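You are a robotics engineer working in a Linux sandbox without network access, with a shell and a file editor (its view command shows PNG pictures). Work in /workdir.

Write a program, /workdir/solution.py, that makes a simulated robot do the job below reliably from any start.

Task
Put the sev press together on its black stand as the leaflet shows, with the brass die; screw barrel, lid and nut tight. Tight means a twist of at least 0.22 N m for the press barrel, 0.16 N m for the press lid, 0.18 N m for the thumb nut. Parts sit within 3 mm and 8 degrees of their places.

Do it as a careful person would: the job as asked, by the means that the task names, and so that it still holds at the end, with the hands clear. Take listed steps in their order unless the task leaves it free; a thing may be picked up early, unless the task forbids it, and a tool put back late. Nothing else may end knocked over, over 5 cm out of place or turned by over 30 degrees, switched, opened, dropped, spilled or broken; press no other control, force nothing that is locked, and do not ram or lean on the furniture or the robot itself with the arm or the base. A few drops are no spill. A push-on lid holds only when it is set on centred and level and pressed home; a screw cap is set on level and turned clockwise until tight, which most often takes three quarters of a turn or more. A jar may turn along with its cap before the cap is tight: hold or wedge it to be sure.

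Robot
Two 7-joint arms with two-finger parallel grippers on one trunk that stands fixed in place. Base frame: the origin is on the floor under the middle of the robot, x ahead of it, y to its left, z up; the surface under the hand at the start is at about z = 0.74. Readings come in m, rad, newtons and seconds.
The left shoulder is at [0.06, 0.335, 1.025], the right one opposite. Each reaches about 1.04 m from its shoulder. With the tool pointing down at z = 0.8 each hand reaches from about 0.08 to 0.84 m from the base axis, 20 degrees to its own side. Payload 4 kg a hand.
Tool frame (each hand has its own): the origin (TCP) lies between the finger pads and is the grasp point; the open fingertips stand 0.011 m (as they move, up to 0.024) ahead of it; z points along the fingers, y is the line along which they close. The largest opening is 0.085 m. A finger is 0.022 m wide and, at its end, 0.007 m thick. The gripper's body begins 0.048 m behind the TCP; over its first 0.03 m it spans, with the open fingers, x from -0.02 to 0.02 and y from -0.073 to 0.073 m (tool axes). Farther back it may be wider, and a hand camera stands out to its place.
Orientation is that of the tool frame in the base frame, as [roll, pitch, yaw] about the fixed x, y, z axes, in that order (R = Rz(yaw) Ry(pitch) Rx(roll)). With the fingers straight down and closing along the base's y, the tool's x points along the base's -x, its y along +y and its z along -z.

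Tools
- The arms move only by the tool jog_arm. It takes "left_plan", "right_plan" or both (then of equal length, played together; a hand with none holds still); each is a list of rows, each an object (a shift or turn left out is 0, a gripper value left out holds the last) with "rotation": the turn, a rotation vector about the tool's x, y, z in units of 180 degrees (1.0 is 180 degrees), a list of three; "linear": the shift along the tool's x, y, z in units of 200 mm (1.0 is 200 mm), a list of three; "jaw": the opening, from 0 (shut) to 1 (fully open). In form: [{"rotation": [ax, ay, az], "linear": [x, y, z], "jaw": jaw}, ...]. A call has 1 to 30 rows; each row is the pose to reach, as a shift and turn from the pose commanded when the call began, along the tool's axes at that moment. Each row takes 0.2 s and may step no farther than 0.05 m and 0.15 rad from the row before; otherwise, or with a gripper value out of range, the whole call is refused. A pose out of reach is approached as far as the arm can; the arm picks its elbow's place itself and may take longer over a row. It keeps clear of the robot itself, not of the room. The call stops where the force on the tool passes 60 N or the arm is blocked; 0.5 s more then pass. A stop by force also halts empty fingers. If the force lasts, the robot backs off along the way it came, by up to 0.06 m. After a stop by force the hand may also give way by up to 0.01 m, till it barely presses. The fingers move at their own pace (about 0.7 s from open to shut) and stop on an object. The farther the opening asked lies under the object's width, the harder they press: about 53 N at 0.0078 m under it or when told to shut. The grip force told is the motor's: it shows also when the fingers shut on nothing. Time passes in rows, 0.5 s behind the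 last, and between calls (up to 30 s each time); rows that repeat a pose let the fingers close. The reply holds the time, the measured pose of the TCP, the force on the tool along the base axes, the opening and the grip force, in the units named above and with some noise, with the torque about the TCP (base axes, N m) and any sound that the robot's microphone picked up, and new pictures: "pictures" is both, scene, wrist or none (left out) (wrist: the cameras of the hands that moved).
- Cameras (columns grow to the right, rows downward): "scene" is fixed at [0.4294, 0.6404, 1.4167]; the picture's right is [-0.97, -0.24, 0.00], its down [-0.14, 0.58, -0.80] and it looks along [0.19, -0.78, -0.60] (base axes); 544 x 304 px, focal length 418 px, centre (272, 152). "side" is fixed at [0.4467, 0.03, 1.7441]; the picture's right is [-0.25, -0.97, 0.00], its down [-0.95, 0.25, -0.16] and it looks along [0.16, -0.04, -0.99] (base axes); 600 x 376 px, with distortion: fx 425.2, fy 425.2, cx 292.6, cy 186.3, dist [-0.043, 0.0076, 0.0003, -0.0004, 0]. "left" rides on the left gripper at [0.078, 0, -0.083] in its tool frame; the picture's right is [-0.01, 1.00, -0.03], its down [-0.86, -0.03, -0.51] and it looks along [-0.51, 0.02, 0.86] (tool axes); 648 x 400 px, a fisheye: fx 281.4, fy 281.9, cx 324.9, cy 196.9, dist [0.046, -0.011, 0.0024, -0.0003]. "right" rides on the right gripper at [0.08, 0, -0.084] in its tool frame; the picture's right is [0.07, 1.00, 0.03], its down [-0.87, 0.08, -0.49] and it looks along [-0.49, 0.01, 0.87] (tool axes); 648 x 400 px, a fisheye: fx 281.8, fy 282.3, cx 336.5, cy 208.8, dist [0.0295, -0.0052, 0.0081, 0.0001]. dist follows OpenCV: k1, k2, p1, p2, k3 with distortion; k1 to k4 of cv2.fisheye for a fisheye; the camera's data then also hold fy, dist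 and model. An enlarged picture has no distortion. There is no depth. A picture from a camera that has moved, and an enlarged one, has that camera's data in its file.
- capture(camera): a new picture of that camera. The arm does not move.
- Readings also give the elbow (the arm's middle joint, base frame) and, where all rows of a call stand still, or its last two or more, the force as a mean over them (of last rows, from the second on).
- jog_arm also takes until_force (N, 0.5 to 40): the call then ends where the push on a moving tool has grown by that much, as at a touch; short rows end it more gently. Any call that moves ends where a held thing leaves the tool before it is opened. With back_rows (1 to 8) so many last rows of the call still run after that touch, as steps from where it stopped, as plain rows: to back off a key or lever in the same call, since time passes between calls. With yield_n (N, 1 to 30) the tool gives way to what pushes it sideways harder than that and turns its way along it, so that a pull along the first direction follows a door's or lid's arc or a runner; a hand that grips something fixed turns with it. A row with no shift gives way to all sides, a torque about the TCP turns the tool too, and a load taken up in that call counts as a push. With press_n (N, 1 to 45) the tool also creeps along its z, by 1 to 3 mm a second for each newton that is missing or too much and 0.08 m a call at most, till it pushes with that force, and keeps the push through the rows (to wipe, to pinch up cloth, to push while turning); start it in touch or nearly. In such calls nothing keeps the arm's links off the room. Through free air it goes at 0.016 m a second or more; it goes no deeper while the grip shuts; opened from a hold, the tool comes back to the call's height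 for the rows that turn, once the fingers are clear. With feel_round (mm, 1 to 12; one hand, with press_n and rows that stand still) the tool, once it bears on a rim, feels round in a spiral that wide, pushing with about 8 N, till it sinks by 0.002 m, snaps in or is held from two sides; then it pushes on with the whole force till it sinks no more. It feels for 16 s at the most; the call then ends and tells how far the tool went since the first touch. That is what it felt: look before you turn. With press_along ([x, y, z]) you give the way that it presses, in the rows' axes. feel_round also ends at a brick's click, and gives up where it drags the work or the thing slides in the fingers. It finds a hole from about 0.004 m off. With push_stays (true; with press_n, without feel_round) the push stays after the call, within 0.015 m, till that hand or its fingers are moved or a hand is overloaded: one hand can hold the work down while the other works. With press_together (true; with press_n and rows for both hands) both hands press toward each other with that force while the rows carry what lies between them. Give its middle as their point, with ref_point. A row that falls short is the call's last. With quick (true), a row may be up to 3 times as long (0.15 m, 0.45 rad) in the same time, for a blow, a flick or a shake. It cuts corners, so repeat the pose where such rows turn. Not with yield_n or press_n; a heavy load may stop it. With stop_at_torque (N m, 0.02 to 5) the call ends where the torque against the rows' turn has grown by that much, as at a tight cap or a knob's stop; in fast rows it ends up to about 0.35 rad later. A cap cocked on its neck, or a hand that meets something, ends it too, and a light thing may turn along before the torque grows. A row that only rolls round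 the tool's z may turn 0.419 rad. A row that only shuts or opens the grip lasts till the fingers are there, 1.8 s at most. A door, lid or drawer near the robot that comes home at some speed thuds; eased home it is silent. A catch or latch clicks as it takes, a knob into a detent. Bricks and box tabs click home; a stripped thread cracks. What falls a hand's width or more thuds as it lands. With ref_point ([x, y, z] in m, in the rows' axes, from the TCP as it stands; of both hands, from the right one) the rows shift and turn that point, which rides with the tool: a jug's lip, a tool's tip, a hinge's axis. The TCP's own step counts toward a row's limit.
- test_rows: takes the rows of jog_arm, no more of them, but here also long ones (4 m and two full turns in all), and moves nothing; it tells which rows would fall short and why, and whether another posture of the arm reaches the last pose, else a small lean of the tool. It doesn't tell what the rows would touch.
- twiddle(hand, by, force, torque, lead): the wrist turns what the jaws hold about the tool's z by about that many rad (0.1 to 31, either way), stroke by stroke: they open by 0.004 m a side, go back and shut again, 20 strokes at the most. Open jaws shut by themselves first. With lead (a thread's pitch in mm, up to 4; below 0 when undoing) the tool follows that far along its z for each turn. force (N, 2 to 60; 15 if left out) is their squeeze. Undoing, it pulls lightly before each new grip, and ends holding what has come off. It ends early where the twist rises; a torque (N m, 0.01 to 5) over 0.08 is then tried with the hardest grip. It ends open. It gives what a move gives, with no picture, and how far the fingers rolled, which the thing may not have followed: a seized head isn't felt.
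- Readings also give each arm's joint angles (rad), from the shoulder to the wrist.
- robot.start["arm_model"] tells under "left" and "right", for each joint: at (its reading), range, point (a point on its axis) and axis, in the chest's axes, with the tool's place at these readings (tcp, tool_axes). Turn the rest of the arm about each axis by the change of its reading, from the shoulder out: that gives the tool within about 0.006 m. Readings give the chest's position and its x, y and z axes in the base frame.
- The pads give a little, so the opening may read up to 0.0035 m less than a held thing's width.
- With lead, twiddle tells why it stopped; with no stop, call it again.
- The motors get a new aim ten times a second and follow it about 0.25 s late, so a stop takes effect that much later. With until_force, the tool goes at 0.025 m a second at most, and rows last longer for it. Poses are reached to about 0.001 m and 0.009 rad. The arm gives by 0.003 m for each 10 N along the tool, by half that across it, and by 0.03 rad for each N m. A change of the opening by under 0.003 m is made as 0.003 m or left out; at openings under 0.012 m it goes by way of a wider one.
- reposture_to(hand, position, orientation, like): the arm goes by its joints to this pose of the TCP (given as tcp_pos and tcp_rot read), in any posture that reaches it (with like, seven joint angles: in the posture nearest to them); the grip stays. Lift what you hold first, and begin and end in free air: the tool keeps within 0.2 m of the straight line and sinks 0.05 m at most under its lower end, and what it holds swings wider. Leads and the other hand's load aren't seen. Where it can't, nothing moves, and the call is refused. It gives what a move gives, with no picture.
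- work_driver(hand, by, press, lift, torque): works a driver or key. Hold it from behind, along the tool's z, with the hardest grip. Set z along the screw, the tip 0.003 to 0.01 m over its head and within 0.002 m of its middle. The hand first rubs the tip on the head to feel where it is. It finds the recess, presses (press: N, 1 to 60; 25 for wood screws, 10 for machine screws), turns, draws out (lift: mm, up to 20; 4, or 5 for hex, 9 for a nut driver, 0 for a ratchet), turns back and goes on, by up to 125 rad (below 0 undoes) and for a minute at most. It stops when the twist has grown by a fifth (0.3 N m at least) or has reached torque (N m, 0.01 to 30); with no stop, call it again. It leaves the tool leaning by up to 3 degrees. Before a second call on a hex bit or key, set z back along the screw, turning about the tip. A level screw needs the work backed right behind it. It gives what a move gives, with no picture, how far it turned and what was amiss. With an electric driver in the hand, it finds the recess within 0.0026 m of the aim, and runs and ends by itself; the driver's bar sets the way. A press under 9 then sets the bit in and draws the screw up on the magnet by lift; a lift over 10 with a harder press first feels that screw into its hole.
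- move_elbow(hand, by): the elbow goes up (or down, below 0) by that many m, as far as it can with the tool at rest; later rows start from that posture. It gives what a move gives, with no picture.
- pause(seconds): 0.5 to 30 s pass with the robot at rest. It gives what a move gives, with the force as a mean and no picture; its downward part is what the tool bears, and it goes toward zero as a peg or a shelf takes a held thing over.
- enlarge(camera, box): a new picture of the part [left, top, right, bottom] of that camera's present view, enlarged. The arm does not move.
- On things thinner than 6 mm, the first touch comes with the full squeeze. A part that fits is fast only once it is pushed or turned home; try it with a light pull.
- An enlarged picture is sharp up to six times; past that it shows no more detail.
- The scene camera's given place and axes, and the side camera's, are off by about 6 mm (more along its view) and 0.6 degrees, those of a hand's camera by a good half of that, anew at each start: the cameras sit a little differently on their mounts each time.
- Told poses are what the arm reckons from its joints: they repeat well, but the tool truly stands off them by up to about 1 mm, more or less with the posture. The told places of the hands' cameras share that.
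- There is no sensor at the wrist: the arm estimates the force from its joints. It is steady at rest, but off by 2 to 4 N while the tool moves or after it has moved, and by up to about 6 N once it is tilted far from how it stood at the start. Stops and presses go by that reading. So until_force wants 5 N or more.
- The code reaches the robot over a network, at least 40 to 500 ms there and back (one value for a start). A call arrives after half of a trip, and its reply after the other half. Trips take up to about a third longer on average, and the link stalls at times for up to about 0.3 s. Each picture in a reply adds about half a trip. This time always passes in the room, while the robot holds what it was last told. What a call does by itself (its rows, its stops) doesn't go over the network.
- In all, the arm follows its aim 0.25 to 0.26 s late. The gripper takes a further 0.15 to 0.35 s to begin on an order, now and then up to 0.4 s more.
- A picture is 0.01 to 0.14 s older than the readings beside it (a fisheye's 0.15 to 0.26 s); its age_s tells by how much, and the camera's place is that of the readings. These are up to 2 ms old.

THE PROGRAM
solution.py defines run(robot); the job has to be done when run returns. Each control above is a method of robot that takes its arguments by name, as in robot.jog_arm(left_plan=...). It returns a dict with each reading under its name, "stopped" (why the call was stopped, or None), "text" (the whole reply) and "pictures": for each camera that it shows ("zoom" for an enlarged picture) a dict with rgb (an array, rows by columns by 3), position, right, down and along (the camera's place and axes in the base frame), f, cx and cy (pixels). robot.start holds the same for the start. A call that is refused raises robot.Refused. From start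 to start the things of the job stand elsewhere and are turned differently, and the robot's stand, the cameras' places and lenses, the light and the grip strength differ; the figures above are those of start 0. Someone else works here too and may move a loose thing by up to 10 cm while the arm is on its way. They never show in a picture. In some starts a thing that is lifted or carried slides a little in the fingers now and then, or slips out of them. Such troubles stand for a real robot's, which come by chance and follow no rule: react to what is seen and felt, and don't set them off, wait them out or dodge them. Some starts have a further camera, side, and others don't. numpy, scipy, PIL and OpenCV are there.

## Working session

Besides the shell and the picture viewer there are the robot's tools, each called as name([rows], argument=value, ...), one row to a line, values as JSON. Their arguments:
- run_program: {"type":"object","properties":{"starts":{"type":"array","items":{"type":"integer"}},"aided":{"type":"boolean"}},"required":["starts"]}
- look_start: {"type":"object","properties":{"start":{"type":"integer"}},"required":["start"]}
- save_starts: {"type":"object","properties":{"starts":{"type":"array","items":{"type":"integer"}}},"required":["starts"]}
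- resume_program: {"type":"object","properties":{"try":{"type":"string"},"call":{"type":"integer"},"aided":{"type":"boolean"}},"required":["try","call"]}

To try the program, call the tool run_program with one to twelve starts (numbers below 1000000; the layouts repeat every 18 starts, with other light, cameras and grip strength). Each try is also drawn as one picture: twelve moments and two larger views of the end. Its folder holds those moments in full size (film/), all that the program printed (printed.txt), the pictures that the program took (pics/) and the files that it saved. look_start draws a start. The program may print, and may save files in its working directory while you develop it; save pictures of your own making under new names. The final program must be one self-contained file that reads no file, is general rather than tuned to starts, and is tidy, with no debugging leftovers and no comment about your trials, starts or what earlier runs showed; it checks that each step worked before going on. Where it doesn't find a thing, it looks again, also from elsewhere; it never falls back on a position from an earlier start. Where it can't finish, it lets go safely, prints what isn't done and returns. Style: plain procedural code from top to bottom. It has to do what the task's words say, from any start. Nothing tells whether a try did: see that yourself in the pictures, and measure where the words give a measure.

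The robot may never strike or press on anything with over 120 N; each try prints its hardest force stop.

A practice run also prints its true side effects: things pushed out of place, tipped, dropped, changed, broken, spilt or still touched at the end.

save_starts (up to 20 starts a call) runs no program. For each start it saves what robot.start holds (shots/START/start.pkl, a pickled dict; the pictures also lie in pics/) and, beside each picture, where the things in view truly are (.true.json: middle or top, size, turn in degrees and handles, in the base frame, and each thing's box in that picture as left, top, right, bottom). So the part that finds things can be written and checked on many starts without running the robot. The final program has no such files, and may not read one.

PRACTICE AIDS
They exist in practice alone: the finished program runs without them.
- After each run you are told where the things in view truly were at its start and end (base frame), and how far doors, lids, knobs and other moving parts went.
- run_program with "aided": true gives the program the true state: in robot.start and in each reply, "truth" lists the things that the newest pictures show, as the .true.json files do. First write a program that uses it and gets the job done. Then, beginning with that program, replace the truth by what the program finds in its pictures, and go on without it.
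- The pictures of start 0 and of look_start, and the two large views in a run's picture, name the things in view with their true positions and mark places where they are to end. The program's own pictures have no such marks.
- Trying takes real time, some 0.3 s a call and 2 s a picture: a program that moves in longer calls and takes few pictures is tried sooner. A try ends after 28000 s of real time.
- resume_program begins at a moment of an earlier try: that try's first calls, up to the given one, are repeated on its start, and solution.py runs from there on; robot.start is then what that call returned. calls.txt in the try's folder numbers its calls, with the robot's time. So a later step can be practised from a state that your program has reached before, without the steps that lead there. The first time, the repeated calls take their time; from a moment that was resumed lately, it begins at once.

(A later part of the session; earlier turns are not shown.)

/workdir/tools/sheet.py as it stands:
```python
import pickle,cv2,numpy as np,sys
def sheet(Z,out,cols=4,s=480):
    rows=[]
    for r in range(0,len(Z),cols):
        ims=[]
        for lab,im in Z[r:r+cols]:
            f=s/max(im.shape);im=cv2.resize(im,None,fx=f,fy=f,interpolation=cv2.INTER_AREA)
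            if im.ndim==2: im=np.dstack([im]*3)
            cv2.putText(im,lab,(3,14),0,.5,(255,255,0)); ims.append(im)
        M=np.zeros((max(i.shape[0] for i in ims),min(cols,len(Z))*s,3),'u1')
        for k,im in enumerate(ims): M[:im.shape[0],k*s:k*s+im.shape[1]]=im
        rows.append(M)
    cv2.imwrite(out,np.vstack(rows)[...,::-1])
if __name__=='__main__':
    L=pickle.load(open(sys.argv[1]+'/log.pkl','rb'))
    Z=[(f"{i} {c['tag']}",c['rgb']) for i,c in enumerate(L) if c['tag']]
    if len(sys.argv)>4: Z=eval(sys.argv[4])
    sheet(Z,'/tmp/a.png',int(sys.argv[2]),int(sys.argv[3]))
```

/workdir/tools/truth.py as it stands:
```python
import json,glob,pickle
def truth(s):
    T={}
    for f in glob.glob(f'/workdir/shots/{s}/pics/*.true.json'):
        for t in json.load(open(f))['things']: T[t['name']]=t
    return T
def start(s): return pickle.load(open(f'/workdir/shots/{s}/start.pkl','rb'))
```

run_program(starts=[0,1,2,3,4,5,6,7,8,9,10,11])

```text
start 0: the program ran to its end; ended at 26 s after 6 calls; force stops 0; side effects: none; picture: runs/018_start0/film.png
truly, at the start (base frame, m): fine sev die middle [0.563, 0.061, 0.745], turned -4.0 degrees; sealing ring middle [0.779, -0.19, 0.744], turned 43.0 degrees; press plunger middle [0.579, -0.04, 0.818], turned 28.0 degrees; rubber buffer middle [0.504, -0.128, 0.747], turned -121.0 degrees; press handle middle [0.676, -0.208, 0.749], turned 25.0 degrees; steel washer middle [0.813, 0.058, 0.755], turned -103.0 degrees; press barrel middle [0.75, 0.161, 0.769], turned 156.0 degrees; press lid middle [0.581, -0.195, 0.749], turned -12.0 degrees; thumb nut middle [0.64, 0.054, 0.746], turned -4.0 degrees; star die middle [0.581, 0.133, 0.745], turned -91.0 degrees; ribbon die middle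 [0.591, 0.273, 0.745], turned -54.0 degrees; wide spacer middle [0.633, 0.376, 0.752], turned -109.0 degrees; narrow spacer middle [0.691, 0.331, 0.746], turned -97.0 degrees
truly, at the end (base frame, m): fine sev die middle [0.563, 0.061, 0.745], turned -4.0 degrees; sealing ring middle [0.779, -0.19, 0.744], turned 43.0 degrees; press plunger middle [0.579, -0.04, 0.818], turned 28.0 degrees; rubber buffer middle [0.504, -0.128, 0.747], turned -121.0 degrees; press handle middle [0.676, -0.208, 0.749], turned 25.0 degrees; steel washer middle [0.813, 0.058, 0.755], turned -103.0 degrees; press barrel middle [0.75, 0.161, 0.769], turned 156.0 degrees; press lid middle [0.581, -0.195, 0.749], turned -12.0 degrees; thumb nut middle [0.64, 0.054, 0.746], turned -4.0 degrees; star die middle [0.581, 0.133, 0.745], turned -91.0 degrees; ribbon die middle [0.591, 0.273, 0.745], turned -54.0 degrees; wide spacer middle [0.633, 0.376, 0.752], turned -109.0 degrees; narrow spacer middle [0.691, 0.331, 0.746], turned -97.0 degrees
left 8.2 [-0.157, -0.038, -0.248, 1.883, 0.017, 1.044, -0.098] [0.42, 0.3001, 1.0601] None
right 16.5 [-0.213, -0.035, -0.298, 1.88, 0.01, 1.047, -0.087] [0.4202, -0.2999, 1.0595] None
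left 18.7 [-0.2  0.   0.3] [-0.286, 0.047, -0.099, 1.833, -0.047, 1.014, 0.209] None
right 18.7 [-0.1  0.3  0. ] [0.389, 0.361, -0.531, 1.487, 0.398, 1.201, -0.991] None
left 21.1 [ 0.2 -0.1  0. ] [-0.185, 0.593, -0.147, 1.061, 0.07, 1.241, 0.059] None
right 21.1 [-0.2  0.1 -0.4] [0.38, 0.855, -0.438, 0.614, 0.476, 1.51, -0.627] None
left 23.4 [-0.3 -0.4  0. ] [0.253, 0.654, -0.112, 0.949, 0.157, 1.304, -0.356] None
right 23.4 [-0.3  0.   0.8] [-0.119, 0.642, -0.517, 1.045, 0.382, 1.283, -0.339] None
left 25.6 [-0.7 -0.3  0.2] [0.36, 0.136, -0.159, 1.733, 0.169, 1.058, -0.579] None
right 25.6 [-0.6  0.  -0.3] [-0.361, 0.079, -0.618, 1.815, 0.126, 1.019, -0.305] None
17.856992483139038

start 1: the program ran to its end; ended at 27 s after 6 calls; force stops 0; side effects: none; picture: runs/018_start1/film.png
truly, at the start (base frame, m): fine sev die middle [0.758, -0.184, 0.745], turned 122.0 degrees; sealing ring middle [0.497, 0.084, 0.744], turned 13.0 degrees; press plunger middle [0.673, -0.12, 0.818], turned 163.0 degrees; rubber buffer middle [0.569, 0.005, 0.747], turned 135.0 degrees; press handle middle [0.505, -0.278, 0.749], turned 168.0 degrees; steel washer middle [0.463, -0.015, 0.755], turned 128.0 degrees; press barrel middle [0.717, 0.239, 0.768], turned -176.0 degrees; press lid middle [0.57, 0.147, 0.749], turned -175.0 degrees; thumb nut middle [0.789, 0.003, 0.746], turned -177.0 degrees; washer rest middle [0.468, -0.012, 0.747], turned -49.0 degrees; star die middle [0.543, 0.256, 0.745], turned -106.0 degrees; ribbon die middle [0.568, 0.324, 0.745], turned -49.0 degrees; wide spacer middle [0.535, 0.418, 0.752], turned -95.0 degrees
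truly, at the end (base frame, m): fine sev die middle [0.758, -0.184, 0.745], turned 122.0 degrees; sealing ring middle [0.497, 0.084, 0.744], turned 13.0 degrees; press plunger middle [0.673, -0.12, 0.818], turned 163.0 degrees; rubber buffer middle [0.569, 0.005, 0.747], turned 135.0 degrees; press handle middle [0.505, -0.278, 0.749], turned 168.0 degrees; steel washer middle [0.463, -0.015, 0.755], turned 128.0 degrees; press barrel middle [0.717, 0.239, 0.768], turned -176.0 degrees; press lid middle [0.57, 0.147, 0.749], turned -175.0 degrees; thumb nut middle [0.789, 0.003, 0.746], turned -177.0 degrees; star die middle [0.543, 0.256, 0.745], turned -106.0 degrees; washer rest middle [0.468, -0.012, 0.747], turned -49.0 degrees; ribbon die middle [0.568, 0.324, 0.745], turned -49.0 degrees; wide spacer middle [0.535, 0.418, 0.752], turned -95.0 degrees
left 8.0 [-0.14, -0.035, -0.229, 1.878, 0.017, 1.051, -0.094] [0.42, 0.3002, 1.0603] None
right 16.3 [-0.414, -0.031, -0.496, 1.873, 0.01, 1.049, -0.091] [0.42, -0.3003, 1.0604] None
left 18.7 [-0.1  0.2  0. ] [-0.272, 0.051, -0.082, 1.829, -0.049, 1.019, 0.215] None
right 18.7 [-0.3  0.3 -0.5] [0.3, 0.391, -0.679, 1.482, 0.471, 1.229, -1.059] None
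left 21.0 [ 0.   0.2 -0.4] [-0.147, 0.593, -0.068, 1.058, 0.016, 1.246, 0.096] None
right 21.0 [0.1 0.1 0.1] [0.354, 0.876, -0.559, 0.599, 0.579, 1.538, -0.656] None
left 23.9 [-0.1 -0.1  0.1] [0.283, 0.656, -0.04, 0.942, 0.103, 1.309, -0.326] None
right 23.9 [-0.2 -0.2 -0.6] [-0.19, 0.679, -0.686, 1.04, 0.504, 1.314, -0.403] None
left 26.8 [-0.2  0.1  0.2] [0.421, 0.136, -0.084, 1.731, 0.15, 1.059, -0.564] None
right 26.8 [-0.1 -0.2 -0.2] [-0.55, 0.103, -0.829, 1.806, 0.164, 1.028, -0.337] None
15.592396259307861

start 2: the program ran to its end; ended at 25 s after 6 calls; force stops 0; side effects: none; picture: runs/018_start2/film.png
truly, at the start (base frame, m): fine sev die middle [0.74, -0.181, 0.737], turned 146.0 degrees; sealing ring middle [0.698, 0.182, 0.736], turned -151.0 degrees; press plunger middle [0.551, -0.311, 0.81], turned 2.0 degrees; rubber buffer middle [0.434, -0.136, 0.739], turned 80.0 degrees; press handle middle [0.665, -0.124, 0.741], turned 107.0 degrees; steel washer middle [0.735, -0.295, 0.747], turned -39.0 degrees; press barrel middle [0.799, 0.268, 0.76], turned -5.0 degrees; press lid middle [0.591, -0.117, 0.741], turned -108.0 degrees; thumb nut middle [0.517, -0.001, 0.738], turned 20.0 degrees; washer rest middle [0.735, -0.295, 0.739], turned -39.0 degrees; star die middle [0.59, 0.172, 0.737], turned -111.0 degrees; ribbon die middle [0.582, 0.311, 0.737], turned -53.0 degrees; wide spacer middle [0.588, 0.388, 0.744], turned -94.0 degrees
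truly, at the end (base frame, m): fine sev die middle [0.74, -0.181, 0.737], turned 146.0 degrees; sealing ring middle [0.698, 0.182, 0.736], turned -151.0 degrees; press plunger middle [0.551, -0.311, 0.81], turned 2.0 degrees; rubber buffer middle [0.434, -0.136, 0.739], turned 80.0 degrees; press handle middle [0.665, -0.124, 0.741], turned 107.0 degrees; steel washer middle [0.735, -0.295, 0.747], turned -39.0 degrees; press barrel middle [0.799, 0.268, 0.76], turned -5.0 degrees; press lid middle [0.591, -0.117, 0.741], turned -108.0 degrees; thumb nut middle [0.517, -0.001, 0.738], turned 20.0 degrees; star die middle [0.59, 0.172, 0.737], turned -111.0 degrees; ribbon die middle [0.582, 0.311, 0.737], turned -53.0 degrees; wide spacer middle [0.588, 0.388, 0.744], turned -94.0 degrees; washer rest middle [0.735, -0.295, 0.739], turned -39.0 degrees
left 7.9 [-0.415, -0.03, -0.499, 1.873, 0.01, 1.049, -0.084] [0.42, 0.2999, 1.0597] None
right 16.0 [-0.372, -0.03, -0.459, 1.873, 0.014, 1.051, -0.094] [0.4202, -0.2996, 1.06] None
left 18.3 [ 0.2  0.3 -0.2] [-0.529, 0.061, -0.358, 1.82, -0.021, 1.019, 0.187] None
right 18.3 [-0.5  0.5 -0.1] [0.318, 0.386, -0.651, 1.48, 0.456, 1.227, -1.045] None
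left 20.4 [-0.5 -0.1  0. ] [-0.262, 0.611, -0.311, 1.052, 0.182, 1.255, -0.003] None
right 20.4 [ 0.1 -0.1  0.4] [0.354, 0.867, -0.543, 0.613, 0.564, 1.524, -0.651] None
left 22.6 [-0.3 -0.6 -0.8] [0.176, 0.674, -0.288, 0.937, 0.281, 1.325, -0.419] None
right 22.6 [-0.2  0.   0.3] [-0.169, 0.665, -0.635, 1.044, 0.468, 1.302, -0.384] None
left 24.7 [-0.4 -0.4 -0.5] [0.201, 0.152, -0.342, 1.724, 0.202, 1.066, -0.613] None
right 24.7 [-0.2 -0.5 -0.6] [-0.496, 0.094, -0.768, 1.813, 0.154, 1.021, -0.328] None
15.08315372467041

start 3: the program ran to its end; ended at 25 s after 6 calls; force stops 0; side effects: none; picture: runs/018_start3/film.png
truly, at the start (base frame, m): fine sev die middle [0.457, -0.198, 0.744], turned -30.0 degrees; sealing ring middle [0.482, 0.077, 0.743], turned -146.0 degrees; press plunger middle [0.522, -0.288, 0.817], turned 155.0 degrees; rubber buffer middle [0.656, -0.326, 0.746], turned -65.0 degrees; press handle middle [0.656, -0.168, 0.748], turned -90.0 degrees; steel washer middle [0.662, 0.323, 0.754], turned -56.0 degrees; press barrel middle [0.696, 0.165, 0.768], turned 129.0 degrees; press lid middle [0.497, -0.095, 0.748], turned -123.0 degrees; thumb nut middle [0.468, 0.153, 0.745], turned 156.0 degrees; star die middle [0.525, 0.206, 0.744], turned -148.0 degrees; ribbon die middle [0.511, 0.288, 0.744], turned -77.0 degrees; wide spacer middle [0.537, 0.4, 0.751], turned -151.0 degrees; washer rest middle [0.662, 0.323, 0.746], turned -56.0 degrees; narrow spacer middle [0.634, 0.417, 0.745], turned -81.0 degrees; end collar middle [0.552, 0.489, 0.743], turned -82.0 degrees; knurled nut middle [0.747, 0.382, 0.744], turned -58.0 degrees
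truly, at the end (base frame, m): fine sev die middle [0.457, -0.198, 0.744], turned -30.0 degrees; sealing ring middle [0.482, 0.077, 0.743], turned -146.0 degrees; press plunger middle [0.522, -0.288, 0.817], turned 155.0 degrees; rubber buffer middle [0.656, -0.326, 0.746], turned -65.0 degrees; press handle middle [0.656, -0.168, 0.748], turned -90.0 degrees; steel washer middle [0.662, 0.323, 0.754], turned -56.0 degrees; press barrel middle [0.696, 0.165, 0.768], turned 129.0 degrees; press lid middle [0.497, -0.095, 0.748], turned -123.0 degrees; thumb nut middle [0.468, 0.153, 0.745], turned 156.0 degrees; star die middle [0.525, 0.206, 0.744], turned -148.0 degrees; ribbon die middle [0.511, 0.288, 0.744], turned -77.0 degrees; wide spacer middle [0.537, 0.4, 0.751], turned -151.0 degrees; washer rest middle [0.662, 0.323, 0.746], turned -56.0 degrees; narrow spacer middle [0.634, 0.417, 0.745], turned -81.0 degrees
left 8.2 [-0.267, -0.035, -0.354, 1.878, 0.014, 1.045, -0.089] [0.4204, 0.2999, 1.0603] None
right 16.4 [-0.449, -0.03, -0.529, 1.871, 0.007, 1.051, -0.086] [0.42, -0.2997, 1.0599] None
left 18.6 [-0.3 -0.3  0.3] [-0.389, 0.052, -0.209, 1.827, -0.037, 1.018, 0.194] None
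right 18.6 [-0.4  0.5 -0.6] [0.271, 0.403, -0.73, 1.48, 0.494, 1.237, -1.075] None
left 20.9 [ 0.1  0.  -0.7] [-0.201, 0.599, -0.182, 1.058, 0.093, 1.244, 0.044] None
right 20.9 [ 0.1 -0.2 -1. ] [0.342, 0.881, -0.604, 0.602, 0.614, 1.541, -0.663] None
left 23.2 [ 0.2 -0.4  0.1] [0.237, 0.661, -0.147, 0.941, 0.18, 1.312, -0.37] None
right 23.2 [-0.5 -0.3  0.1] [-0.192, 0.682, -0.7, 1.035, 0.517, 1.325, -0.408] None
left 25.3 [-0.2  0.3  0.1] [0.325, 0.141, -0.195, 1.73, 0.173, 1.061, -0.585] None
right 25.3 [ 0.  -0.1 -0.2] [-0.571, 0.11, -0.862, 1.805, 0.178, 1.033, -0.351] None
16.251655340194702

start 4: the program ran to its end; ended at 25 s after 6 calls; force stops 0; side effects: none; picture: runs/018_start4/film.png
truly, at the start (base frame, m): fine sev die middle [0.36, 0.159, 0.739], turned 157.0 degrees; sealing ring middle [0.5, 0.04, 0.738], turned 4.0 degrees; press plunger middle [0.428, -0.09, 0.812], turned 168.0 degrees; rubber buffer middle [0.593, -0.166, 0.741], turned 14.0 degrees; press handle middle [0.759, -0.185, 0.743], turned -43.0 degrees; steel washer middle [0.609, -0.035, 0.749], turned 91.0 degrees; press barrel middle [0.532, 0.199, 0.762], turned -138.0 degrees; press lid middle [0.438, 0.088, 0.743], turned 165.0 degrees; thumb nut middle [0.712, 0.222, 0.74], turned 59.0 degrees; star die middle [0.571, 0.312, 0.739], turned -104.0 degrees; ribbon die middle [0.515, 0.425, 0.739], turned -139.0 degrees; narrow spacer middle [0.639, 0.453, 0.74], turned -134.0 degrees; wide spacer middle [0.557, 0.528, 0.746], turned -104.0 degrees; washer rest middle [0.606, -0.031, 0.741], turned -102.0 degrees; end collar middle [0.513, 0.573, 0.738], turned -81.0 degrees
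truly, at the end (base frame, m): fine sev die middle [0.36, 0.159, 0.739], turned 157.0 degrees; sealing ring middle [0.5, 0.04, 0.738], turned 4.0 degrees; press plunger middle [0.428, -0.09, 0.812], turned 168.0 degrees; rubber buffer middle [0.593, -0.166, 0.741], turned 14.0 degrees; press handle middle [0.759, -0.185, 0.743], turned -43.0 degrees; steel washer middle [0.609, -0.035, 0.749], turned 91.0 degrees; press barrel middle [0.532, 0.199, 0.762], turned -138.0 degrees; press lid middle [0.438, 0.088, 0.743], turned 165.0 degrees; thumb nut middle [0.712, 0.222, 0.74], turned 59.0 degrees; star die middle [0.571, 0.312, 0.739], turned -104.0 degrees; washer rest middle [0.606, -0.031, 0.741], turned -102.0 degrees; ribbon die middle [0.515, 0.425, 0.739], turned -139.0 degrees
left 7.4 [-0.108, -0.037, -0.201, 1.883, 0.019, 1.045, -0.101] [0.4202, 0.3, 1.0596] None
right 15.6 [-0.126, -0.037, -0.215, 1.88, 0.014, 1.049, -0.094] [0.42, -0.3001, 1.0604] None
left 17.8 [-0.7  0.1  0.6] [-0.244, 0.045, -0.052, 1.833, -0.052, 1.018, 0.213] None
right 17.8 [-0.3  0.5  0.3] [0.382, 0.363, -0.545, 1.485, 0.405, 1.204, -1.002] None
left 20.2 [0.1 0.2 0.3] [-0.134, 0.59, -0.042, 1.061, -0.003, 1.243, 0.103] None
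right 20.2 [ 0.4 -0.1  0.1] [0.384, 0.857, -0.424, 0.606, 0.463, 1.513, -0.616] None
left 22.4 [-0.6 -0.3  0.1] [0.291, 0.651, -0.017, 0.949, 0.086, 1.304, -0.319] None
right 22.4 [ 0.   0.  -0.1] [-0.122, 0.646, -0.52, 1.042, 0.384, 1.286, -0.335] None
left 24.6 [-0.6  0.4  0.4] [0.44, 0.133, -0.061, 1.735, 0.145, 1.056, -0.555] None
right 24.6 [-0.2  0.3 -0.8] [-0.363, 0.082, -0.621, 1.813, 0.126, 1.023, -0.304] None
16.81344985961914

start 5: the program ran to its end; ended at 28 s after 6 calls; force stops 0; side effects: none; picture: runs/018_start5/film.png
truly, at the start (base frame, m): fine sev die middle [0.535, -0.074, 0.74], turned -6.0 degrees; sealing ring middle [0.588, -0.157, 0.739], turned -49.0 degrees; press plunger middle [0.622, -0.305, 0.813], turned -59.0 degrees; rubber buffer middle [0.738, 0.12, 0.742], turned -45.0 degrees; press handle middle [0.707, -0.269, 0.744], turned -58.0 degrees; steel washer middle [0.728, 0.198, 0.75], turned -68.0 degrees; press barrel middle [0.636, 0.111, 0.767], turned 115.0 degrees; press lid middle [0.551, -0.255, 0.744], turned -163.0 degrees; thumb nut middle [0.551, 0.077, 0.741], turned 59.0 degrees; star die middle [0.566, 0.193, 0.74], turned -38.0 degrees; ribbon die middle [0.55, 0.293, 0.74], turned -112.0 degrees; wide spacer middle [0.535, 0.407, 0.747], turned -102.0 degrees; washer rest middle [0.731, 0.197, 0.742], turned -67.0 degrees
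truly, at the end (base frame, m): fine sev die middle [0.535, -0.074, 0.74], turned -6.0 degrees; sealing ring middle [0.588, -0.157, 0.739], turned -49.0 degrees; press plunger middle [0.622, -0.305, 0.813], turned -59.0 degrees; rubber buffer middle [0.738, 0.12, 0.742], turned -45.0 degrees; press handle middle [0.707, -0.269, 0.744], turned -58.0 degrees; steel washer middle [0.728, 0.198, 0.75], turned -68.0 degrees; press barrel middle [0.636, 0.111, 0.767], turned 115.0 degrees; press lid middle [0.551, -0.255, 0.744], turned -163.0 degrees; thumb nut middle [0.551, 0.077, 0.741], turned 59.0 degrees; star die middle [0.566, 0.193, 0.74], turned -38.0 degrees; ribbon die middle [0.55, 0.293, 0.74], turned -112.0 degrees; wide spacer middle [0.535, 0.407, 0.747], turned -102.0 degrees; washer rest middle [0.731, 0.197, 0.742], turned -67.0 degrees; narrow spacer middle [0.678, 0.381, 0.741], turned -32.0 degrees; end collar middle [0.634, 0.42, 0.739], turned -88.0 degrees
left 8.2 [-0.143, -0.037, -0.236, 1.88, 0.019, 1.049, -0.101] [0.4198, 0.2998, 1.0605] None
right 16.2 [-0.23, -0.033, -0.318, 1.876, 0.016, 1.049, -0.098] [0.4199, -0.3006, 1.06] None
left 18.7 [0.  0.2 0.1] [-0.272, 0.049, -0.086, 1.831, -0.047, 1.018, 0.208] None
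right 18.7 [-0.3  0.6 -0.1] [0.382, 0.365, -0.548, 1.484, 0.407, 1.208, -1.009] None
left 21.2 [-0.5  0.  -0.1] [-0.188, 0.595, -0.154, 1.059, 0.075, 1.243, 0.056] None
right 21.2 [ 0.1 -0.5 -0.3] [0.372, 0.86, -0.471, 0.611, 0.503, 1.515, -0.632] None
left 24.2 [ 0.1  0.2 -0.2] [0.25, 0.658, -0.117, 0.946, 0.161, 1.307, -0.358] None
right 24.2 [0.1 0.7 0.3] [-0.129, 0.648, -0.543, 1.044, 0.403, 1.288, -0.349] None
left 27.3 [ 0.4 -0.1 -0.4] [0.354, 0.141, -0.162, 1.728, 0.169, 1.061, -0.579] None
right 27.3 [ 0.7  0.  -0.3] [-0.353, 0.082, -0.609, 1.812, 0.127, 1.023, -0.304] None
19.805145025253296

start 6: the program ran to its end; ended at 26 s after 6 calls; force stops 0; side effects: none; picture: runs/018_start6/film.png
truly, at the start (base frame, m): fine sev die middle [0.737, 0.245, 0.74], turned -48.0 degrees; sealing ring middle [0.534, -0.135, 0.738], turned 152.0 degrees; press plunger middle [0.738, -0.173, 0.812], turned -11.0 degrees; rubber buffer middle [0.53, -0.032, 0.741], turned -2.0 degrees; press handle middle [0.67, -0.068, 0.743], turned 22.0 degrees; steel washer middle [0.774, -0.053, 0.749], turned -72.0 degrees; press barrel middle [0.677, 0.396, 0.763], turned 22.0 degrees; press lid middle [0.553, 0.09, 0.743], turned 66.0 degrees; thumb nut middle [0.681, -0.19, 0.74], turned 142.0 degrees; ribbon die middle [0.541, 0.318, 0.74], turned -62.0 degrees; star die middle [0.623, 0.242, 0.74], turned -52.0 degrees; wide spacer middle [0.599, 0.487, 0.746], turned -126.0 degrees; washer rest middle [0.778, -0.049, 0.741], turned -78.0 degrees; end collar middle [0.554, 0.521, 0.738], turned -102.0 degrees; narrow spacer middle [0.66, 0.485, 0.74], turned -89.0 degrees
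truly, at the end (base frame, m): fine sev die middle [0.737, 0.245, 0.74], turned -48.0 degrees; sealing ring middle [0.534, -0.135, 0.738], turned 152.0 degrees; press plunger middle [0.738, -0.173, 0.812], turned -11.0 degrees; rubber buffer middle [0.53, -0.032, 0.741], turned -2.0 degrees; press handle middle [0.67, -0.068, 0.743], turned 22.0 degrees; steel washer middle [0.774, -0.053, 0.749], turned -72.0 degrees; press barrel middle [0.677, 0.396, 0.763], turned 22.0 degrees; press lid middle [0.553, 0.09, 0.743], turned 66.0 degrees; thumb nut middle [0.681, -0.19, 0.74], turned 142.0 degrees; ribbon die middle [0.541, 0.318, 0.74], turned -62.0 degrees; star die middle [0.623, 0.242, 0.74], turned -52.0 degrees
left 9.3 [-0.169, -0.04, -0.255, 1.885, 0.01, 1.042, -0.091] [0.4196, 0.2999, 1.0602] None
right 17.7 [-0.202, -0.037, -0.297, 1.881, 0.023, 1.047, -0.105] [0.4196, -0.2997, 1.0596] None
left 20.0 [-0.4  0.3  0.1] [-0.298, 0.047, -0.105, 1.833, -0.054, 1.014, 0.216] None
right 20.0 [-0.5  0.7  0.1] [0.398, 0.361, -0.525, 1.485, 0.398, 1.206, -1.0] None
left 22.2 [ 0.2  0.  -0.4] [-0.188, 0.593, -0.147, 1.061, 0.065, 1.239, 0.063] None
right 22.2 [-0.7 -0.3 -0.3] [0.382, 0.857, -0.436, 0.609, 0.476, 1.515, -0.625] None
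left 24.3 [-0.2  0.4  0.4] [0.25, 0.653, -0.112, 0.955, 0.152, 1.3, -0.353] None
right 24.3 [ 0.  -0.4  0.5] [-0.119, 0.644, -0.517, 1.042, 0.386, 1.288, -0.339] None
left 26.4 [0.  0.1 0.1] [0.356, 0.138, -0.157, 1.731, 0.162, 1.059, -0.574] None
right 26.4 [ 0.   0.  -0.1] [-0.36, 0.082, -0.621, 1.812, 0.133, 1.025, -0.312] None
15.994730949401855

start 7: the program ran to its end; ended at 27 s after 6 calls; force stops 0; side effects: none; picture: runs/018_start7/film.png
truly, at the start (base frame, m): fine sev die middle [0.558, -0.214, 0.747], turned -175.0 degrees; sealing ring middle [0.399, 0.075, 0.746], turned 171.0 degrees; press plunger middle [0.465, -0.066, 0.82], turned 119.0 degrees; rubber buffer middle [0.486, 0.05, 0.749], turned 119.0 degrees; press handle middle [0.55, 0.144, 0.751], turned -177.0 degrees; steel washer middle [0.559, -0.313, 0.757], turned -76.0 degrees; press barrel middle [0.775, 0.294, 0.77], turned -69.0 degrees; press lid middle [0.696, 0.11, 0.751], turned 149.0 degrees; thumb nut middle [0.695, -0.18, 0.748], turned 121.0 degrees; star die middle [0.558, 0.258, 0.747], turned -82.0 degrees; ribbon die middle [0.505, 0.318, 0.747], turned -57.0 degrees; wide spacer middle [0.527, 0.397, 0.754], turned -96.0 degrees; narrow spacer middle [0.574, 0.428, 0.748], turned -42.0 degrees; knurled nut middle [0.705, 0.372, 0.747], turned -113.0 degrees; narrow spacer middle [0.62, 0.457, 0.748], turned -138.0 degrees; washer rest middle [0.555, -0.315, 0.749], turned -60.0 degrees
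truly, at the end (base frame, m): fine sev die middle [0.558, -0.214, 0.747], turned -175.0 degrees; sealing ring middle [0.399, 0.075, 0.746], turned 171.0 degrees; press plunger middle [0.465, -0.066, 0.82], turned 119.0 degrees; rubber buffer middle [0.486, 0.05, 0.749], turned 119.0 degrees; press handle middle [0.55, 0.144, 0.751], turned -177.0 degrees; steel washer middle [0.559, -0.313, 0.757], turned -76.0 degrees; press barrel middle [0.775, 0.294, 0.77], turned -69.0 degrees; press lid middle [0.696, 0.11, 0.751], turned 149.0 degrees; thumb nut middle [0.695, -0.18, 0.748], turned 121.0 degrees; washer rest middle [0.555, -0.315, 0.749], turned -60.0 degrees; star die middle [0.558, 0.258, 0.747], turned -82.0 degrees; ribbon die middle [0.505, 0.318, 0.747], turned -57.0 degrees; wide spacer middle [0.527, 0.397, 0.754], turned -96.0 degrees; narrow spacer middle [0.574, 0.428, 0.748], turned -42.0 degrees; knurled nut middle [0.705, 0.372, 0.747], turned -113.0 degrees
left 8.5 [-0.239, -0.031, -0.325, 1.874, 0.012, 1.051, -0.091] [0.4207, 0.2999, 1.0601] None
right 17.1 [-0.204, -0.035, -0.297, 1.88, 0.021, 1.047, -0.103] [0.4198, -0.2994, 1.0596] None
left 19.5 [0.1 0.2 0.4] [-0.363, 0.054, -0.18, 1.824, -0.042, 1.021, 0.204] None
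right 19.5 [ 0.   0.6 -0.4] [0.396, 0.363, -0.527, 1.485, 0.4, 1.203, -0.998] None
left 21.9 [ 0.3 -0.4 -0.6] [-0.188, 0.6, -0.155, 1.051, 0.073, 1.251, 0.058] None
right 21.9 [-0.2 -0.1 -0.5] [0.38, 0.86, -0.447, 0.604, 0.483, 1.518, -0.623] None
left 24.5 [ 0.2  0.1 -0.5] [0.248, 0.66, -0.119, 0.942, 0.159, 1.311, -0.354] None
right 24.5 [-0.7  0.7  0.3] [-0.119, 0.644, -0.52, 1.044, 0.386, 1.286, -0.339] None
left 26.9 [ 0.   0.  -0.3] [0.349, 0.14, -0.166, 1.73, 0.166, 1.061, -0.574] None
right 26.9 [ 0.   0.3 -0.2] [-0.361, 0.082, -0.621, 1.812, 0.131, 1.023, -0.309] None
17.075493812561035

start 8: the program ran to its end; ended at 28 s after 6 calls; force stops 0; side effects: none; picture: runs/018_start8/film.png
truly, at the start (base frame, m): fine sev die middle [0.704, -0.218, 0.755], turned 145.0 degrees; sealing ring middle [0.611, -0.258, 0.753], turned 158.0 degrees; press plunger middle [0.604, -0.348, 0.827], turned -134.0 degrees; rubber buffer middle [0.491, 0.071, 0.756], turned -123.0 degrees; press handle middle [0.753, -0.158, 0.758], turned -68.0 degrees; steel washer middle [0.623, -0.121, 0.764], turned 78.0 degrees; press barrel middle [0.771, 0.327, 0.778], turned -144.0 degrees; press lid middle [0.571, 0.02, 0.758], turned 81.0 degrees; thumb nut middle [0.633, 0.108, 0.755], turned -171.0 degrees; washer rest middle [0.626, -0.122, 0.756], turned -90.0 degrees; ribbon die middle [0.565, 0.283, 0.755], turned -94.0 degrees; star die middle [0.645, 0.169, 0.755], turned -28.0 degrees; wide spacer middle [0.634, 0.374, 0.761], turned -75.0 degrees
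truly, at the end (base frame, m): fine sev die middle [0.704, -0.218, 0.755], turned 145.0 degrees; sealing ring middle [0.611, -0.258, 0.753], turned 158.0 degrees; press plunger middle [0.604, -0.348, 0.827], turned -134.0 degrees; rubber buffer middle [0.491, 0.071, 0.756], turned -123.0 degrees; press handle middle [0.753, -0.158, 0.758], turned -68.0 degrees; steel washer middle [0.623, -0.121, 0.764], turned 78.0 degrees; press barrel middle [0.771, 0.327, 0.778], turned -144.0 degrees; press lid middle [0.571, 0.02, 0.758], turned 81.0 degrees; thumb nut middle [0.633, 0.108, 0.755], turned -171.0 degrees; ribbon die middle [0.565, 0.283, 0.755], turned -94.0 degrees; star die middle [0.645, 0.169, 0.755], turned -28.0 degrees; washer rest middle [0.626, -0.122, 0.756], turned -90.0 degrees; wide spacer middle [0.634, 0.374, 0.761], turned -75.0 degrees; narrow spacer middle [0.699, 0.384, 0.755], turned -49.0 degrees
left 8.4 [-0.147, -0.037, -0.241, 1.88, 0.021, 1.049, -0.103] [0.4195, 0.3003, 1.0603] None
right 17.2 [-0.281, -0.038, -0.363, 1.88, 0.007, 1.045, -0.084] [0.4194, -0.2999, 1.0605] None
left 19.6 [-0.2  0.4  0.1] [-0.278, 0.049, -0.093, 1.829, -0.044, 1.018, 0.204] None
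right 19.6 [ 0.2  0.6 -0.5] [0.36, 0.372, -0.583, 1.485, 0.426, 1.21, -1.021] None
left 22.3 [-0.1 -0.2  0.1] [-0.187, 0.597, -0.155, 1.058, 0.079, 1.246, 0.052] None
right 22.3 [-0.8 -0.4  0. ] [0.375, 0.857, -0.459, 0.616, 0.494, 1.513, -0.632] None
left 25.0 [-0.5 -0.2 -0.1] [0.246, 0.658, -0.12, 0.944, 0.159, 1.309, -0.356] None
right 25.0 [ 0.  -0.3 -0.1] [-0.127, 0.646, -0.534, 1.045, 0.396, 1.286, -0.344] None
left 27.6 [-0.6  0.2  0.2] [0.347, 0.138, -0.168, 1.73, 0.164, 1.059, -0.574] None
right 27.6 [-0.3 -0.1 -0.3] [-0.384, 0.082, -0.646, 1.813, 0.133, 1.021, -0.309] None
15.90061902999878

start 9: the program ran to its end; ended at 27 s after 6 calls; force stops 0; side effects: none; picture: runs/018_start9/film.png
truly, at the start (base frame, m): fine sev die middle [0.535, 0.027, 0.741], turned -29.0 degrees; sealing ring middle [0.551, 0.105, 0.739], turned -134.0 degrees; press plunger middle [0.531, -0.228, 0.813], turned -27.0 degrees; rubber buffer middle [0.604, -0.125, 0.742], turned -72.0 degrees; press handle middle [0.698, -0.271, 0.744], turned 147.0 degrees; steel washer middle [0.487, -0.363, 0.75], turned 140.0 degrees; press barrel middle [0.75, 0.257, 0.764], turned 66.0 degrees; press lid middle [0.782, 0.118, 0.744], turned 161.0 degrees; thumb nut middle [0.627, 0.181, 0.741], turned 124.0 degrees; star die middle [0.557, 0.255, 0.741], turned -87.0 degrees; ribbon die middle [0.615, 0.343, 0.741], turned -106.0 degrees; wide spacer middle [0.549, 0.462, 0.747], turned -138.0 degrees; washer rest middle [0.491, -0.363, 0.742], turned -61.0 degrees; narrow spacer middle [0.651, 0.443, 0.741], turned -103.0 degrees
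truly, at the end (base frame, m): fine sev die middle [0.535, 0.027, 0.741], turned -29.0 degrees; sealing ring middle [0.551, 0.105, 0.739], turned -134.0 degrees; press plunger middle [0.531, -0.228, 0.813], turned -27.0 degrees; rubber buffer middle [0.604, -0.125, 0.742], turned -72.0 degrees; press handle middle [0.698, -0.271, 0.744], turned 147.0 degrees; steel washer middle [0.487, -0.363, 0.75], turned 140.0 degrees; press barrel middle [0.75, 0.257, 0.764], turned 66.0 degrees; press lid middle [0.782, 0.118, 0.744], turned 161.0 degrees; thumb nut middle [0.627, 0.181, 0.741], turned 124.0 degrees; washer rest middle [0.491, -0.363, 0.742], turned -61.0 degrees; star die middle [0.557, 0.255, 0.741], turned -87.0 degrees; ribbon die middle [0.615, 0.343, 0.741], turned -106.0 degrees; wide spacer middle [0.549, 0.462, 0.747], turned -138.0 degrees
left 8.3 [-0.267, -0.033, -0.354, 1.878, 0.014, 1.047, -0.093] [0.4198, 0.3003, 1.0598] None
right 16.6 [-0.168, -0.033, -0.257, 1.878, 0.016, 1.051, -0.094] [0.4197, -0.2997, 1.0596] None
left 19.0 [-0.2  0.   0.3] [-0.391, 0.054, -0.209, 1.826, -0.037, 1.019, 0.199] None
right 19.0 [-0.1  0.2  0.3] [0.38, 0.367, -0.548, 1.482, 0.405, 1.21, -1.0] None
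left 21.5 [ 0.5 -0.1 -0.1] [-0.202, 0.6, -0.183, 1.054, 0.093, 1.248, 0.047] None
right 21.5 [-0.4 -0.3 -0.4] [0.375, 0.862, -0.461, 0.602, 0.494, 1.524, -0.623] None
left 24.1 [ 0.   0.1 -0.3] [0.237, 0.661, -0.143, 0.942, 0.176, 1.312, -0.365] None
right 24.1 [ 0.1 -0.2 -0.1] [-0.124, 0.648, -0.532, 1.04, 0.394, 1.29, -0.34] None
left 26.4 [-0.2  0.3 -0.1] [0.328, 0.141, -0.192, 1.73, 0.171, 1.061, -0.579] None
right 26.4 [-0.7  0.1 -0.2] [-0.377, 0.082, -0.639, 1.813, 0.133, 1.025, -0.307] None
19.454721689224243

start 10: the program ran to its end; ended at 26 s after 6 calls; force stops 0; side effects: none; picture: runs/018_start10/film.png
truly, at the start (base frame, m): fine sev die middle [0.702, 0.356, 0.75], turned 172.0 degrees; sealing ring middle [0.618, 0.11, 0.748], turned -4.0 degrees; press plunger middle [0.557, -0.208, 0.822], turned 21.0 degrees; rubber buffer middle [0.56, -0.055, 0.751], turned 133.0 degrees; press handle middle [0.496, 0.177, 0.753], turned 47.0 degrees; steel washer middle [0.75, 0.209, 0.759], turned 75.0 degrees; press barrel middle [0.747, -0.086, 0.773], turned -56.0 degrees; press lid middle [0.632, -0.051, 0.753], turned 119.0 degrees; thumb nut middle [0.502, -0.133, 0.75], turned 150.0 degrees; ribbon die middle [0.591, 0.296, 0.75], turned -63.0 degrees; star die middle [0.627, 0.212, 0.75], turned -148.0 degrees; wide spacer middle [0.581, 0.483, 0.756], turned -144.0 degrees; washer rest middle [0.753, 0.206, 0.751], turned -83.0 degrees; narrow spacer middle [0.716, 0.446, 0.75], turned -43.0 degrees; narrow spacer middle [0.656, 0.5, 0.75], turned -61.0 degrees
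truly, at the end (base frame, m): fine sev die middle [0.702, 0.356, 0.75], turned 172.0 degrees; sealing ring middle [0.618, 0.11, 0.748], turned -4.0 degrees; press plunger middle [0.557, -0.208, 0.822], turned 21.0 degrees; rubber buffer middle [0.56, -0.055, 0.751], turned 133.0 degrees; press handle middle [0.496, 0.177, 0.753], turned 47.0 degrees; steel washer middle [0.75, 0.209, 0.759], turned 75.0 degrees; press barrel middle [0.747, -0.086, 0.773], turned -56.0 degrees; press lid middle [0.632, -0.051, 0.753], turned 119.0 degrees; thumb nut middle [0.502, -0.133, 0.75], turned 150.0 degrees; star die middle [0.627, 0.212, 0.75], turned -148.0 degrees; ribbon die middle [0.591, 0.296, 0.75], turned -63.0 degrees; washer rest middle [0.753, 0.206, 0.751], turned -83.0 degrees
left 8.7 [-0.225, -0.035, -0.311, 1.878, 0.012, 1.047, -0.094] [0.42, 0.2998, 1.0601] None
right 16.9 [-0.171, -0.037, -0.257, 1.88, 0.014, 1.047, -0.094] [0.4201, -0.3006, 1.0602] None
left 19.1 [-0.2  0.1  0.3] [-0.351, 0.051, -0.166, 1.827, -0.045, 1.019, 0.204] None
right 19.1 [ 0.   0.5 -0.3] [0.38, 0.363, -0.546, 1.487, 0.407, 1.203, -1.007] None
left 21.4 [ 0.  -0.1 -0.1] [-0.185, 0.595, -0.143, 1.058, 0.063, 1.244, 0.061] None
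right 21.4 [-0.5  0.1 -0.6] [0.374, 0.857, -0.464, 0.616, 0.496, 1.513, -0.634] None
left 23.6 [-0.1 -0.2 -0.2] [0.251, 0.654, -0.11, 0.949, 0.15, 1.304, -0.354] None
right 23.6 [-0.2 -0.5  0.5] [-0.131, 0.646, -0.541, 1.044, 0.398, 1.288, -0.347] None
left 25.8 [-0.5  0.2 -0.1] [0.356, 0.136, -0.155, 1.733, 0.162, 1.056, -0.574] None
right 25.8 [-0.3  0.1  0. ] [-0.353, 0.08, -0.607, 1.813, 0.124, 1.023, -0.304] None
18.44438076019287

start 11: the program ran to its end; ended at 27 s after 6 calls; force stops 0; side effects: none; picture: runs/018_start11/film.png
truly, at the start (base frame, m): fine sev die middle [0.532, 0.142, 0.745], turned 167.0 degrees; sealing ring middle [0.507, -0.026, 0.743], turned -33.0 degrees; press plunger middle [0.73, -0.269, 0.817], turned 140.0 degrees; rubber buffer middle [0.63, -0.136, 0.746], turned -38.0 degrees; press handle middle [0.716, -0.13, 0.748], turned 79.0 degrees; steel washer middle [0.752, 0.417, 0.754], turned 71.0 degrees; press barrel middle [0.665, 0.285, 0.768], turned -75.0 degrees; press lid middle [0.538, -0.267, 0.748], turned -68.0 degrees; thumb nut middle [0.796, 0.232, 0.745], turned -20.0 degrees; star die middle [0.568, 0.259, 0.745], turned -136.0 degrees; ribbon die middle [0.525, 0.424, 0.745], turned -95.0 degrees
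truly, at the end (base frame, m): fine sev die middle [0.532, 0.142, 0.745], turned 167.0 degrees; sealing ring middle [0.507, -0.026, 0.743], turned -33.0 degrees; press plunger middle [0.73, -0.269, 0.817], turned 140.0 degrees; rubber buffer middle [0.63, -0.136, 0.746], turned -38.0 degrees; press handle middle [0.716, -0.13, 0.748], turned 79.0 degrees; steel washer middle [0.752, 0.417, 0.754], turned 71.0 degrees; press barrel middle [0.665, 0.285, 0.768], turned -75.0 degrees; press lid middle [0.538, -0.267, 0.748], turned -68.0 degrees; thumb nut middle [0.796, 0.232, 0.745], turned -20.0 degrees; star die middle [0.568, 0.259, 0.745], turned -136.0 degrees; ribbon die middle [0.525, 0.424, 0.745], turned -95.0 degrees
left 7.8 [-0.464, -0.031, -0.541, 1.874, 0.005, 1.047, -0.079] [0.4196, 0.3004, 1.0593] None
right 16.1 [-0.183, -0.037, -0.272, 1.88, 0.016, 1.047, -0.096] [0.4198, -0.3, 1.0602] None
left 18.6 [ 0.2  0.1 -0.3] [-0.572, 0.063, -0.403, 1.822, -0.019, 1.016, 0.183] None
right 18.6 [-0.5  0.4  0.2] [0.377, 0.365, -0.555, 1.487, 0.412, 1.206, -1.009] None
left 21.2 [ 0.4 -0.2 -0.1] [-0.278, 0.616, -0.342, 1.051, 0.202, 1.255, -0.017] None
right 21.2 [ 0.2 -0.3 -0.1] [0.382, 0.857, -0.433, 0.607, 0.473, 1.515, -0.621] None
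left 23.8 [ 0.1  0.1 -0.3] [0.164, 0.675, -0.316, 0.939, 0.3, 1.325, -0.431] None
right 23.8 [-0.2 -0.3  0.6] [-0.129, 0.648, -0.543, 1.042, 0.403, 1.29, -0.347] None
left 26.3 [-0.4 -0.1 -0.3] [0.176, 0.152, -0.37, 1.726, 0.209, 1.066, -0.618] None
right 26.3 [-0.2 -0.2 -0.5] [-0.353, 0.08, -0.611, 1.813, 0.127, 1.023, -0.304] None
18.67093849182129
```

```bash
cd /workdir && cat > /tmp/t2.py <<'E'
import sys; sys.path.insert(0,'tools')
from truth import *
from sheet import sheet
import numpy as np, cv2
exec(open('exp/base.py').read()); exec(open('exp/vis.py').read())
L=pickle.load(open('runs/018_start5/log.pkl','rb'))
Z=[(str(i),c['rgb']) for i,c in enumerate(L)]
sheet(Z,'/tmp/a.png',3,648)
E
python3 /tmp/t2.py
```

```text
(no output)
```

View /tmp/a.png

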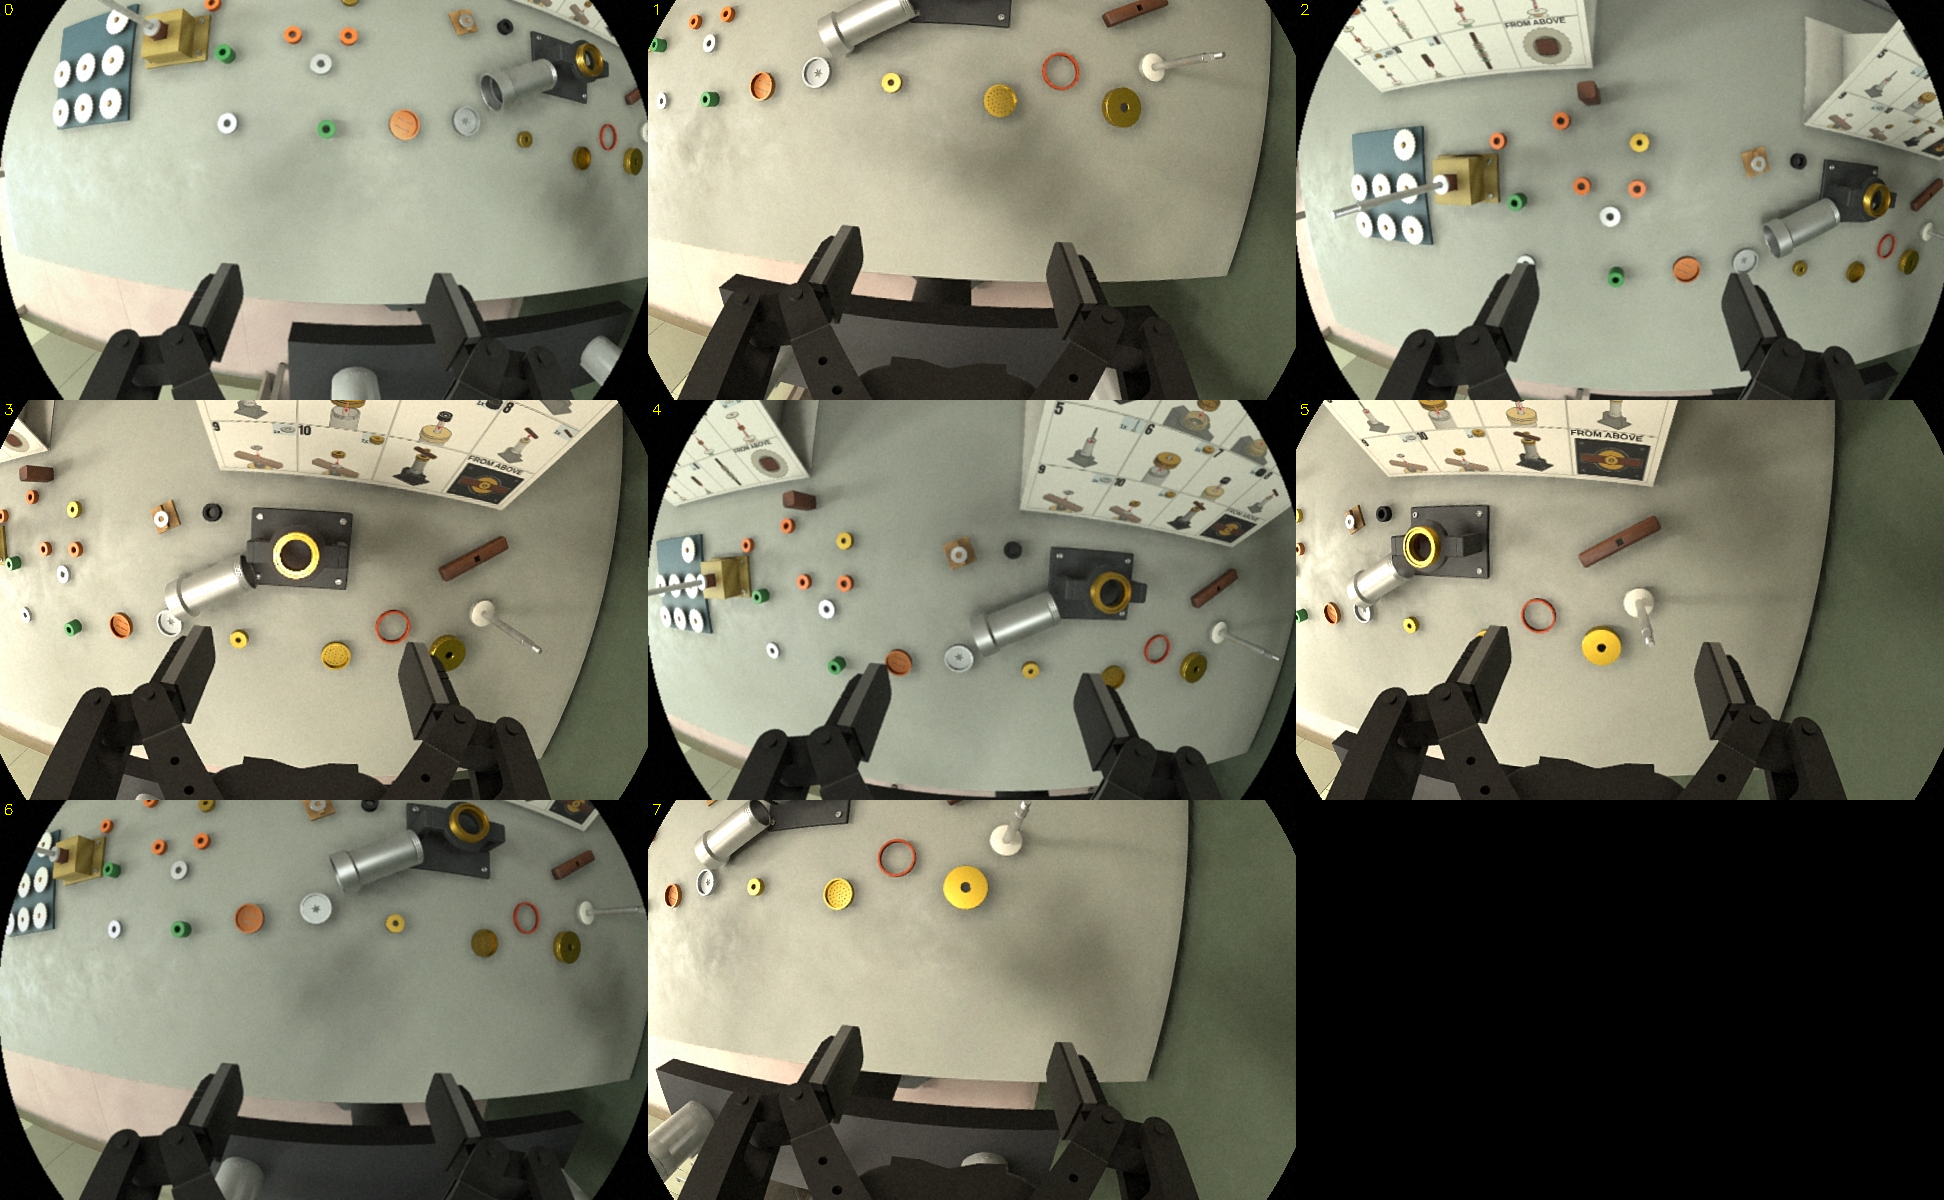

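```bash
cd /workdir && cat > /tmp/t2.py <<'E'
import sys; sys.path.insert(0,'tools')
from truth import *
from sheet import sheet
import numpy as np, cv2
L=pickle.load(open('runs/005_start0/log.pkl','rb'))
Z=[(f"{i} {c['tag']}",c['rgb']) for i,c in enumerate(L) if c['tag'] and 'model' not in c and c['cam'] in('left','right')]
print([z[0] for z in Z])
sheet(Z[:3]+Z[14:],'/tmp/a.png',6,330)
Z=[]
for r in ('006','007','009','011','014','015','016'):
    L=pickle.load(open(f'runs/{r}_start0/log.pkl','rb'))
    Z+=[(f"{r} {i} {c['tag']}",c['rgb']) for i,c in enumerate(L) if c['tag'] and 'model' not in c and c['cam'] in('left','right') and not c['tag'].startswith(('g ','down'))]
print(len(Z))
sheet(Z,'/tmp/b.png',6,330)
E
python3 /tmp/t2.py
```

```text
['1 neck', '2 plate', '4 neck', '5 plate', '7 neck', '8 plate', '10 neck', '11 plate', '13 neck', '14 plate', '16 neck', '17 plate', '19 neck', '20 plate', '22 sealing ring', '24 press handle', '26 press lid', '28 rubber buffer', '30 tip', '31 disc', '33 fine sev die', '35 thumb nut', '37 knurled nut', '39 steel washer', '41 press barrel']
25
```

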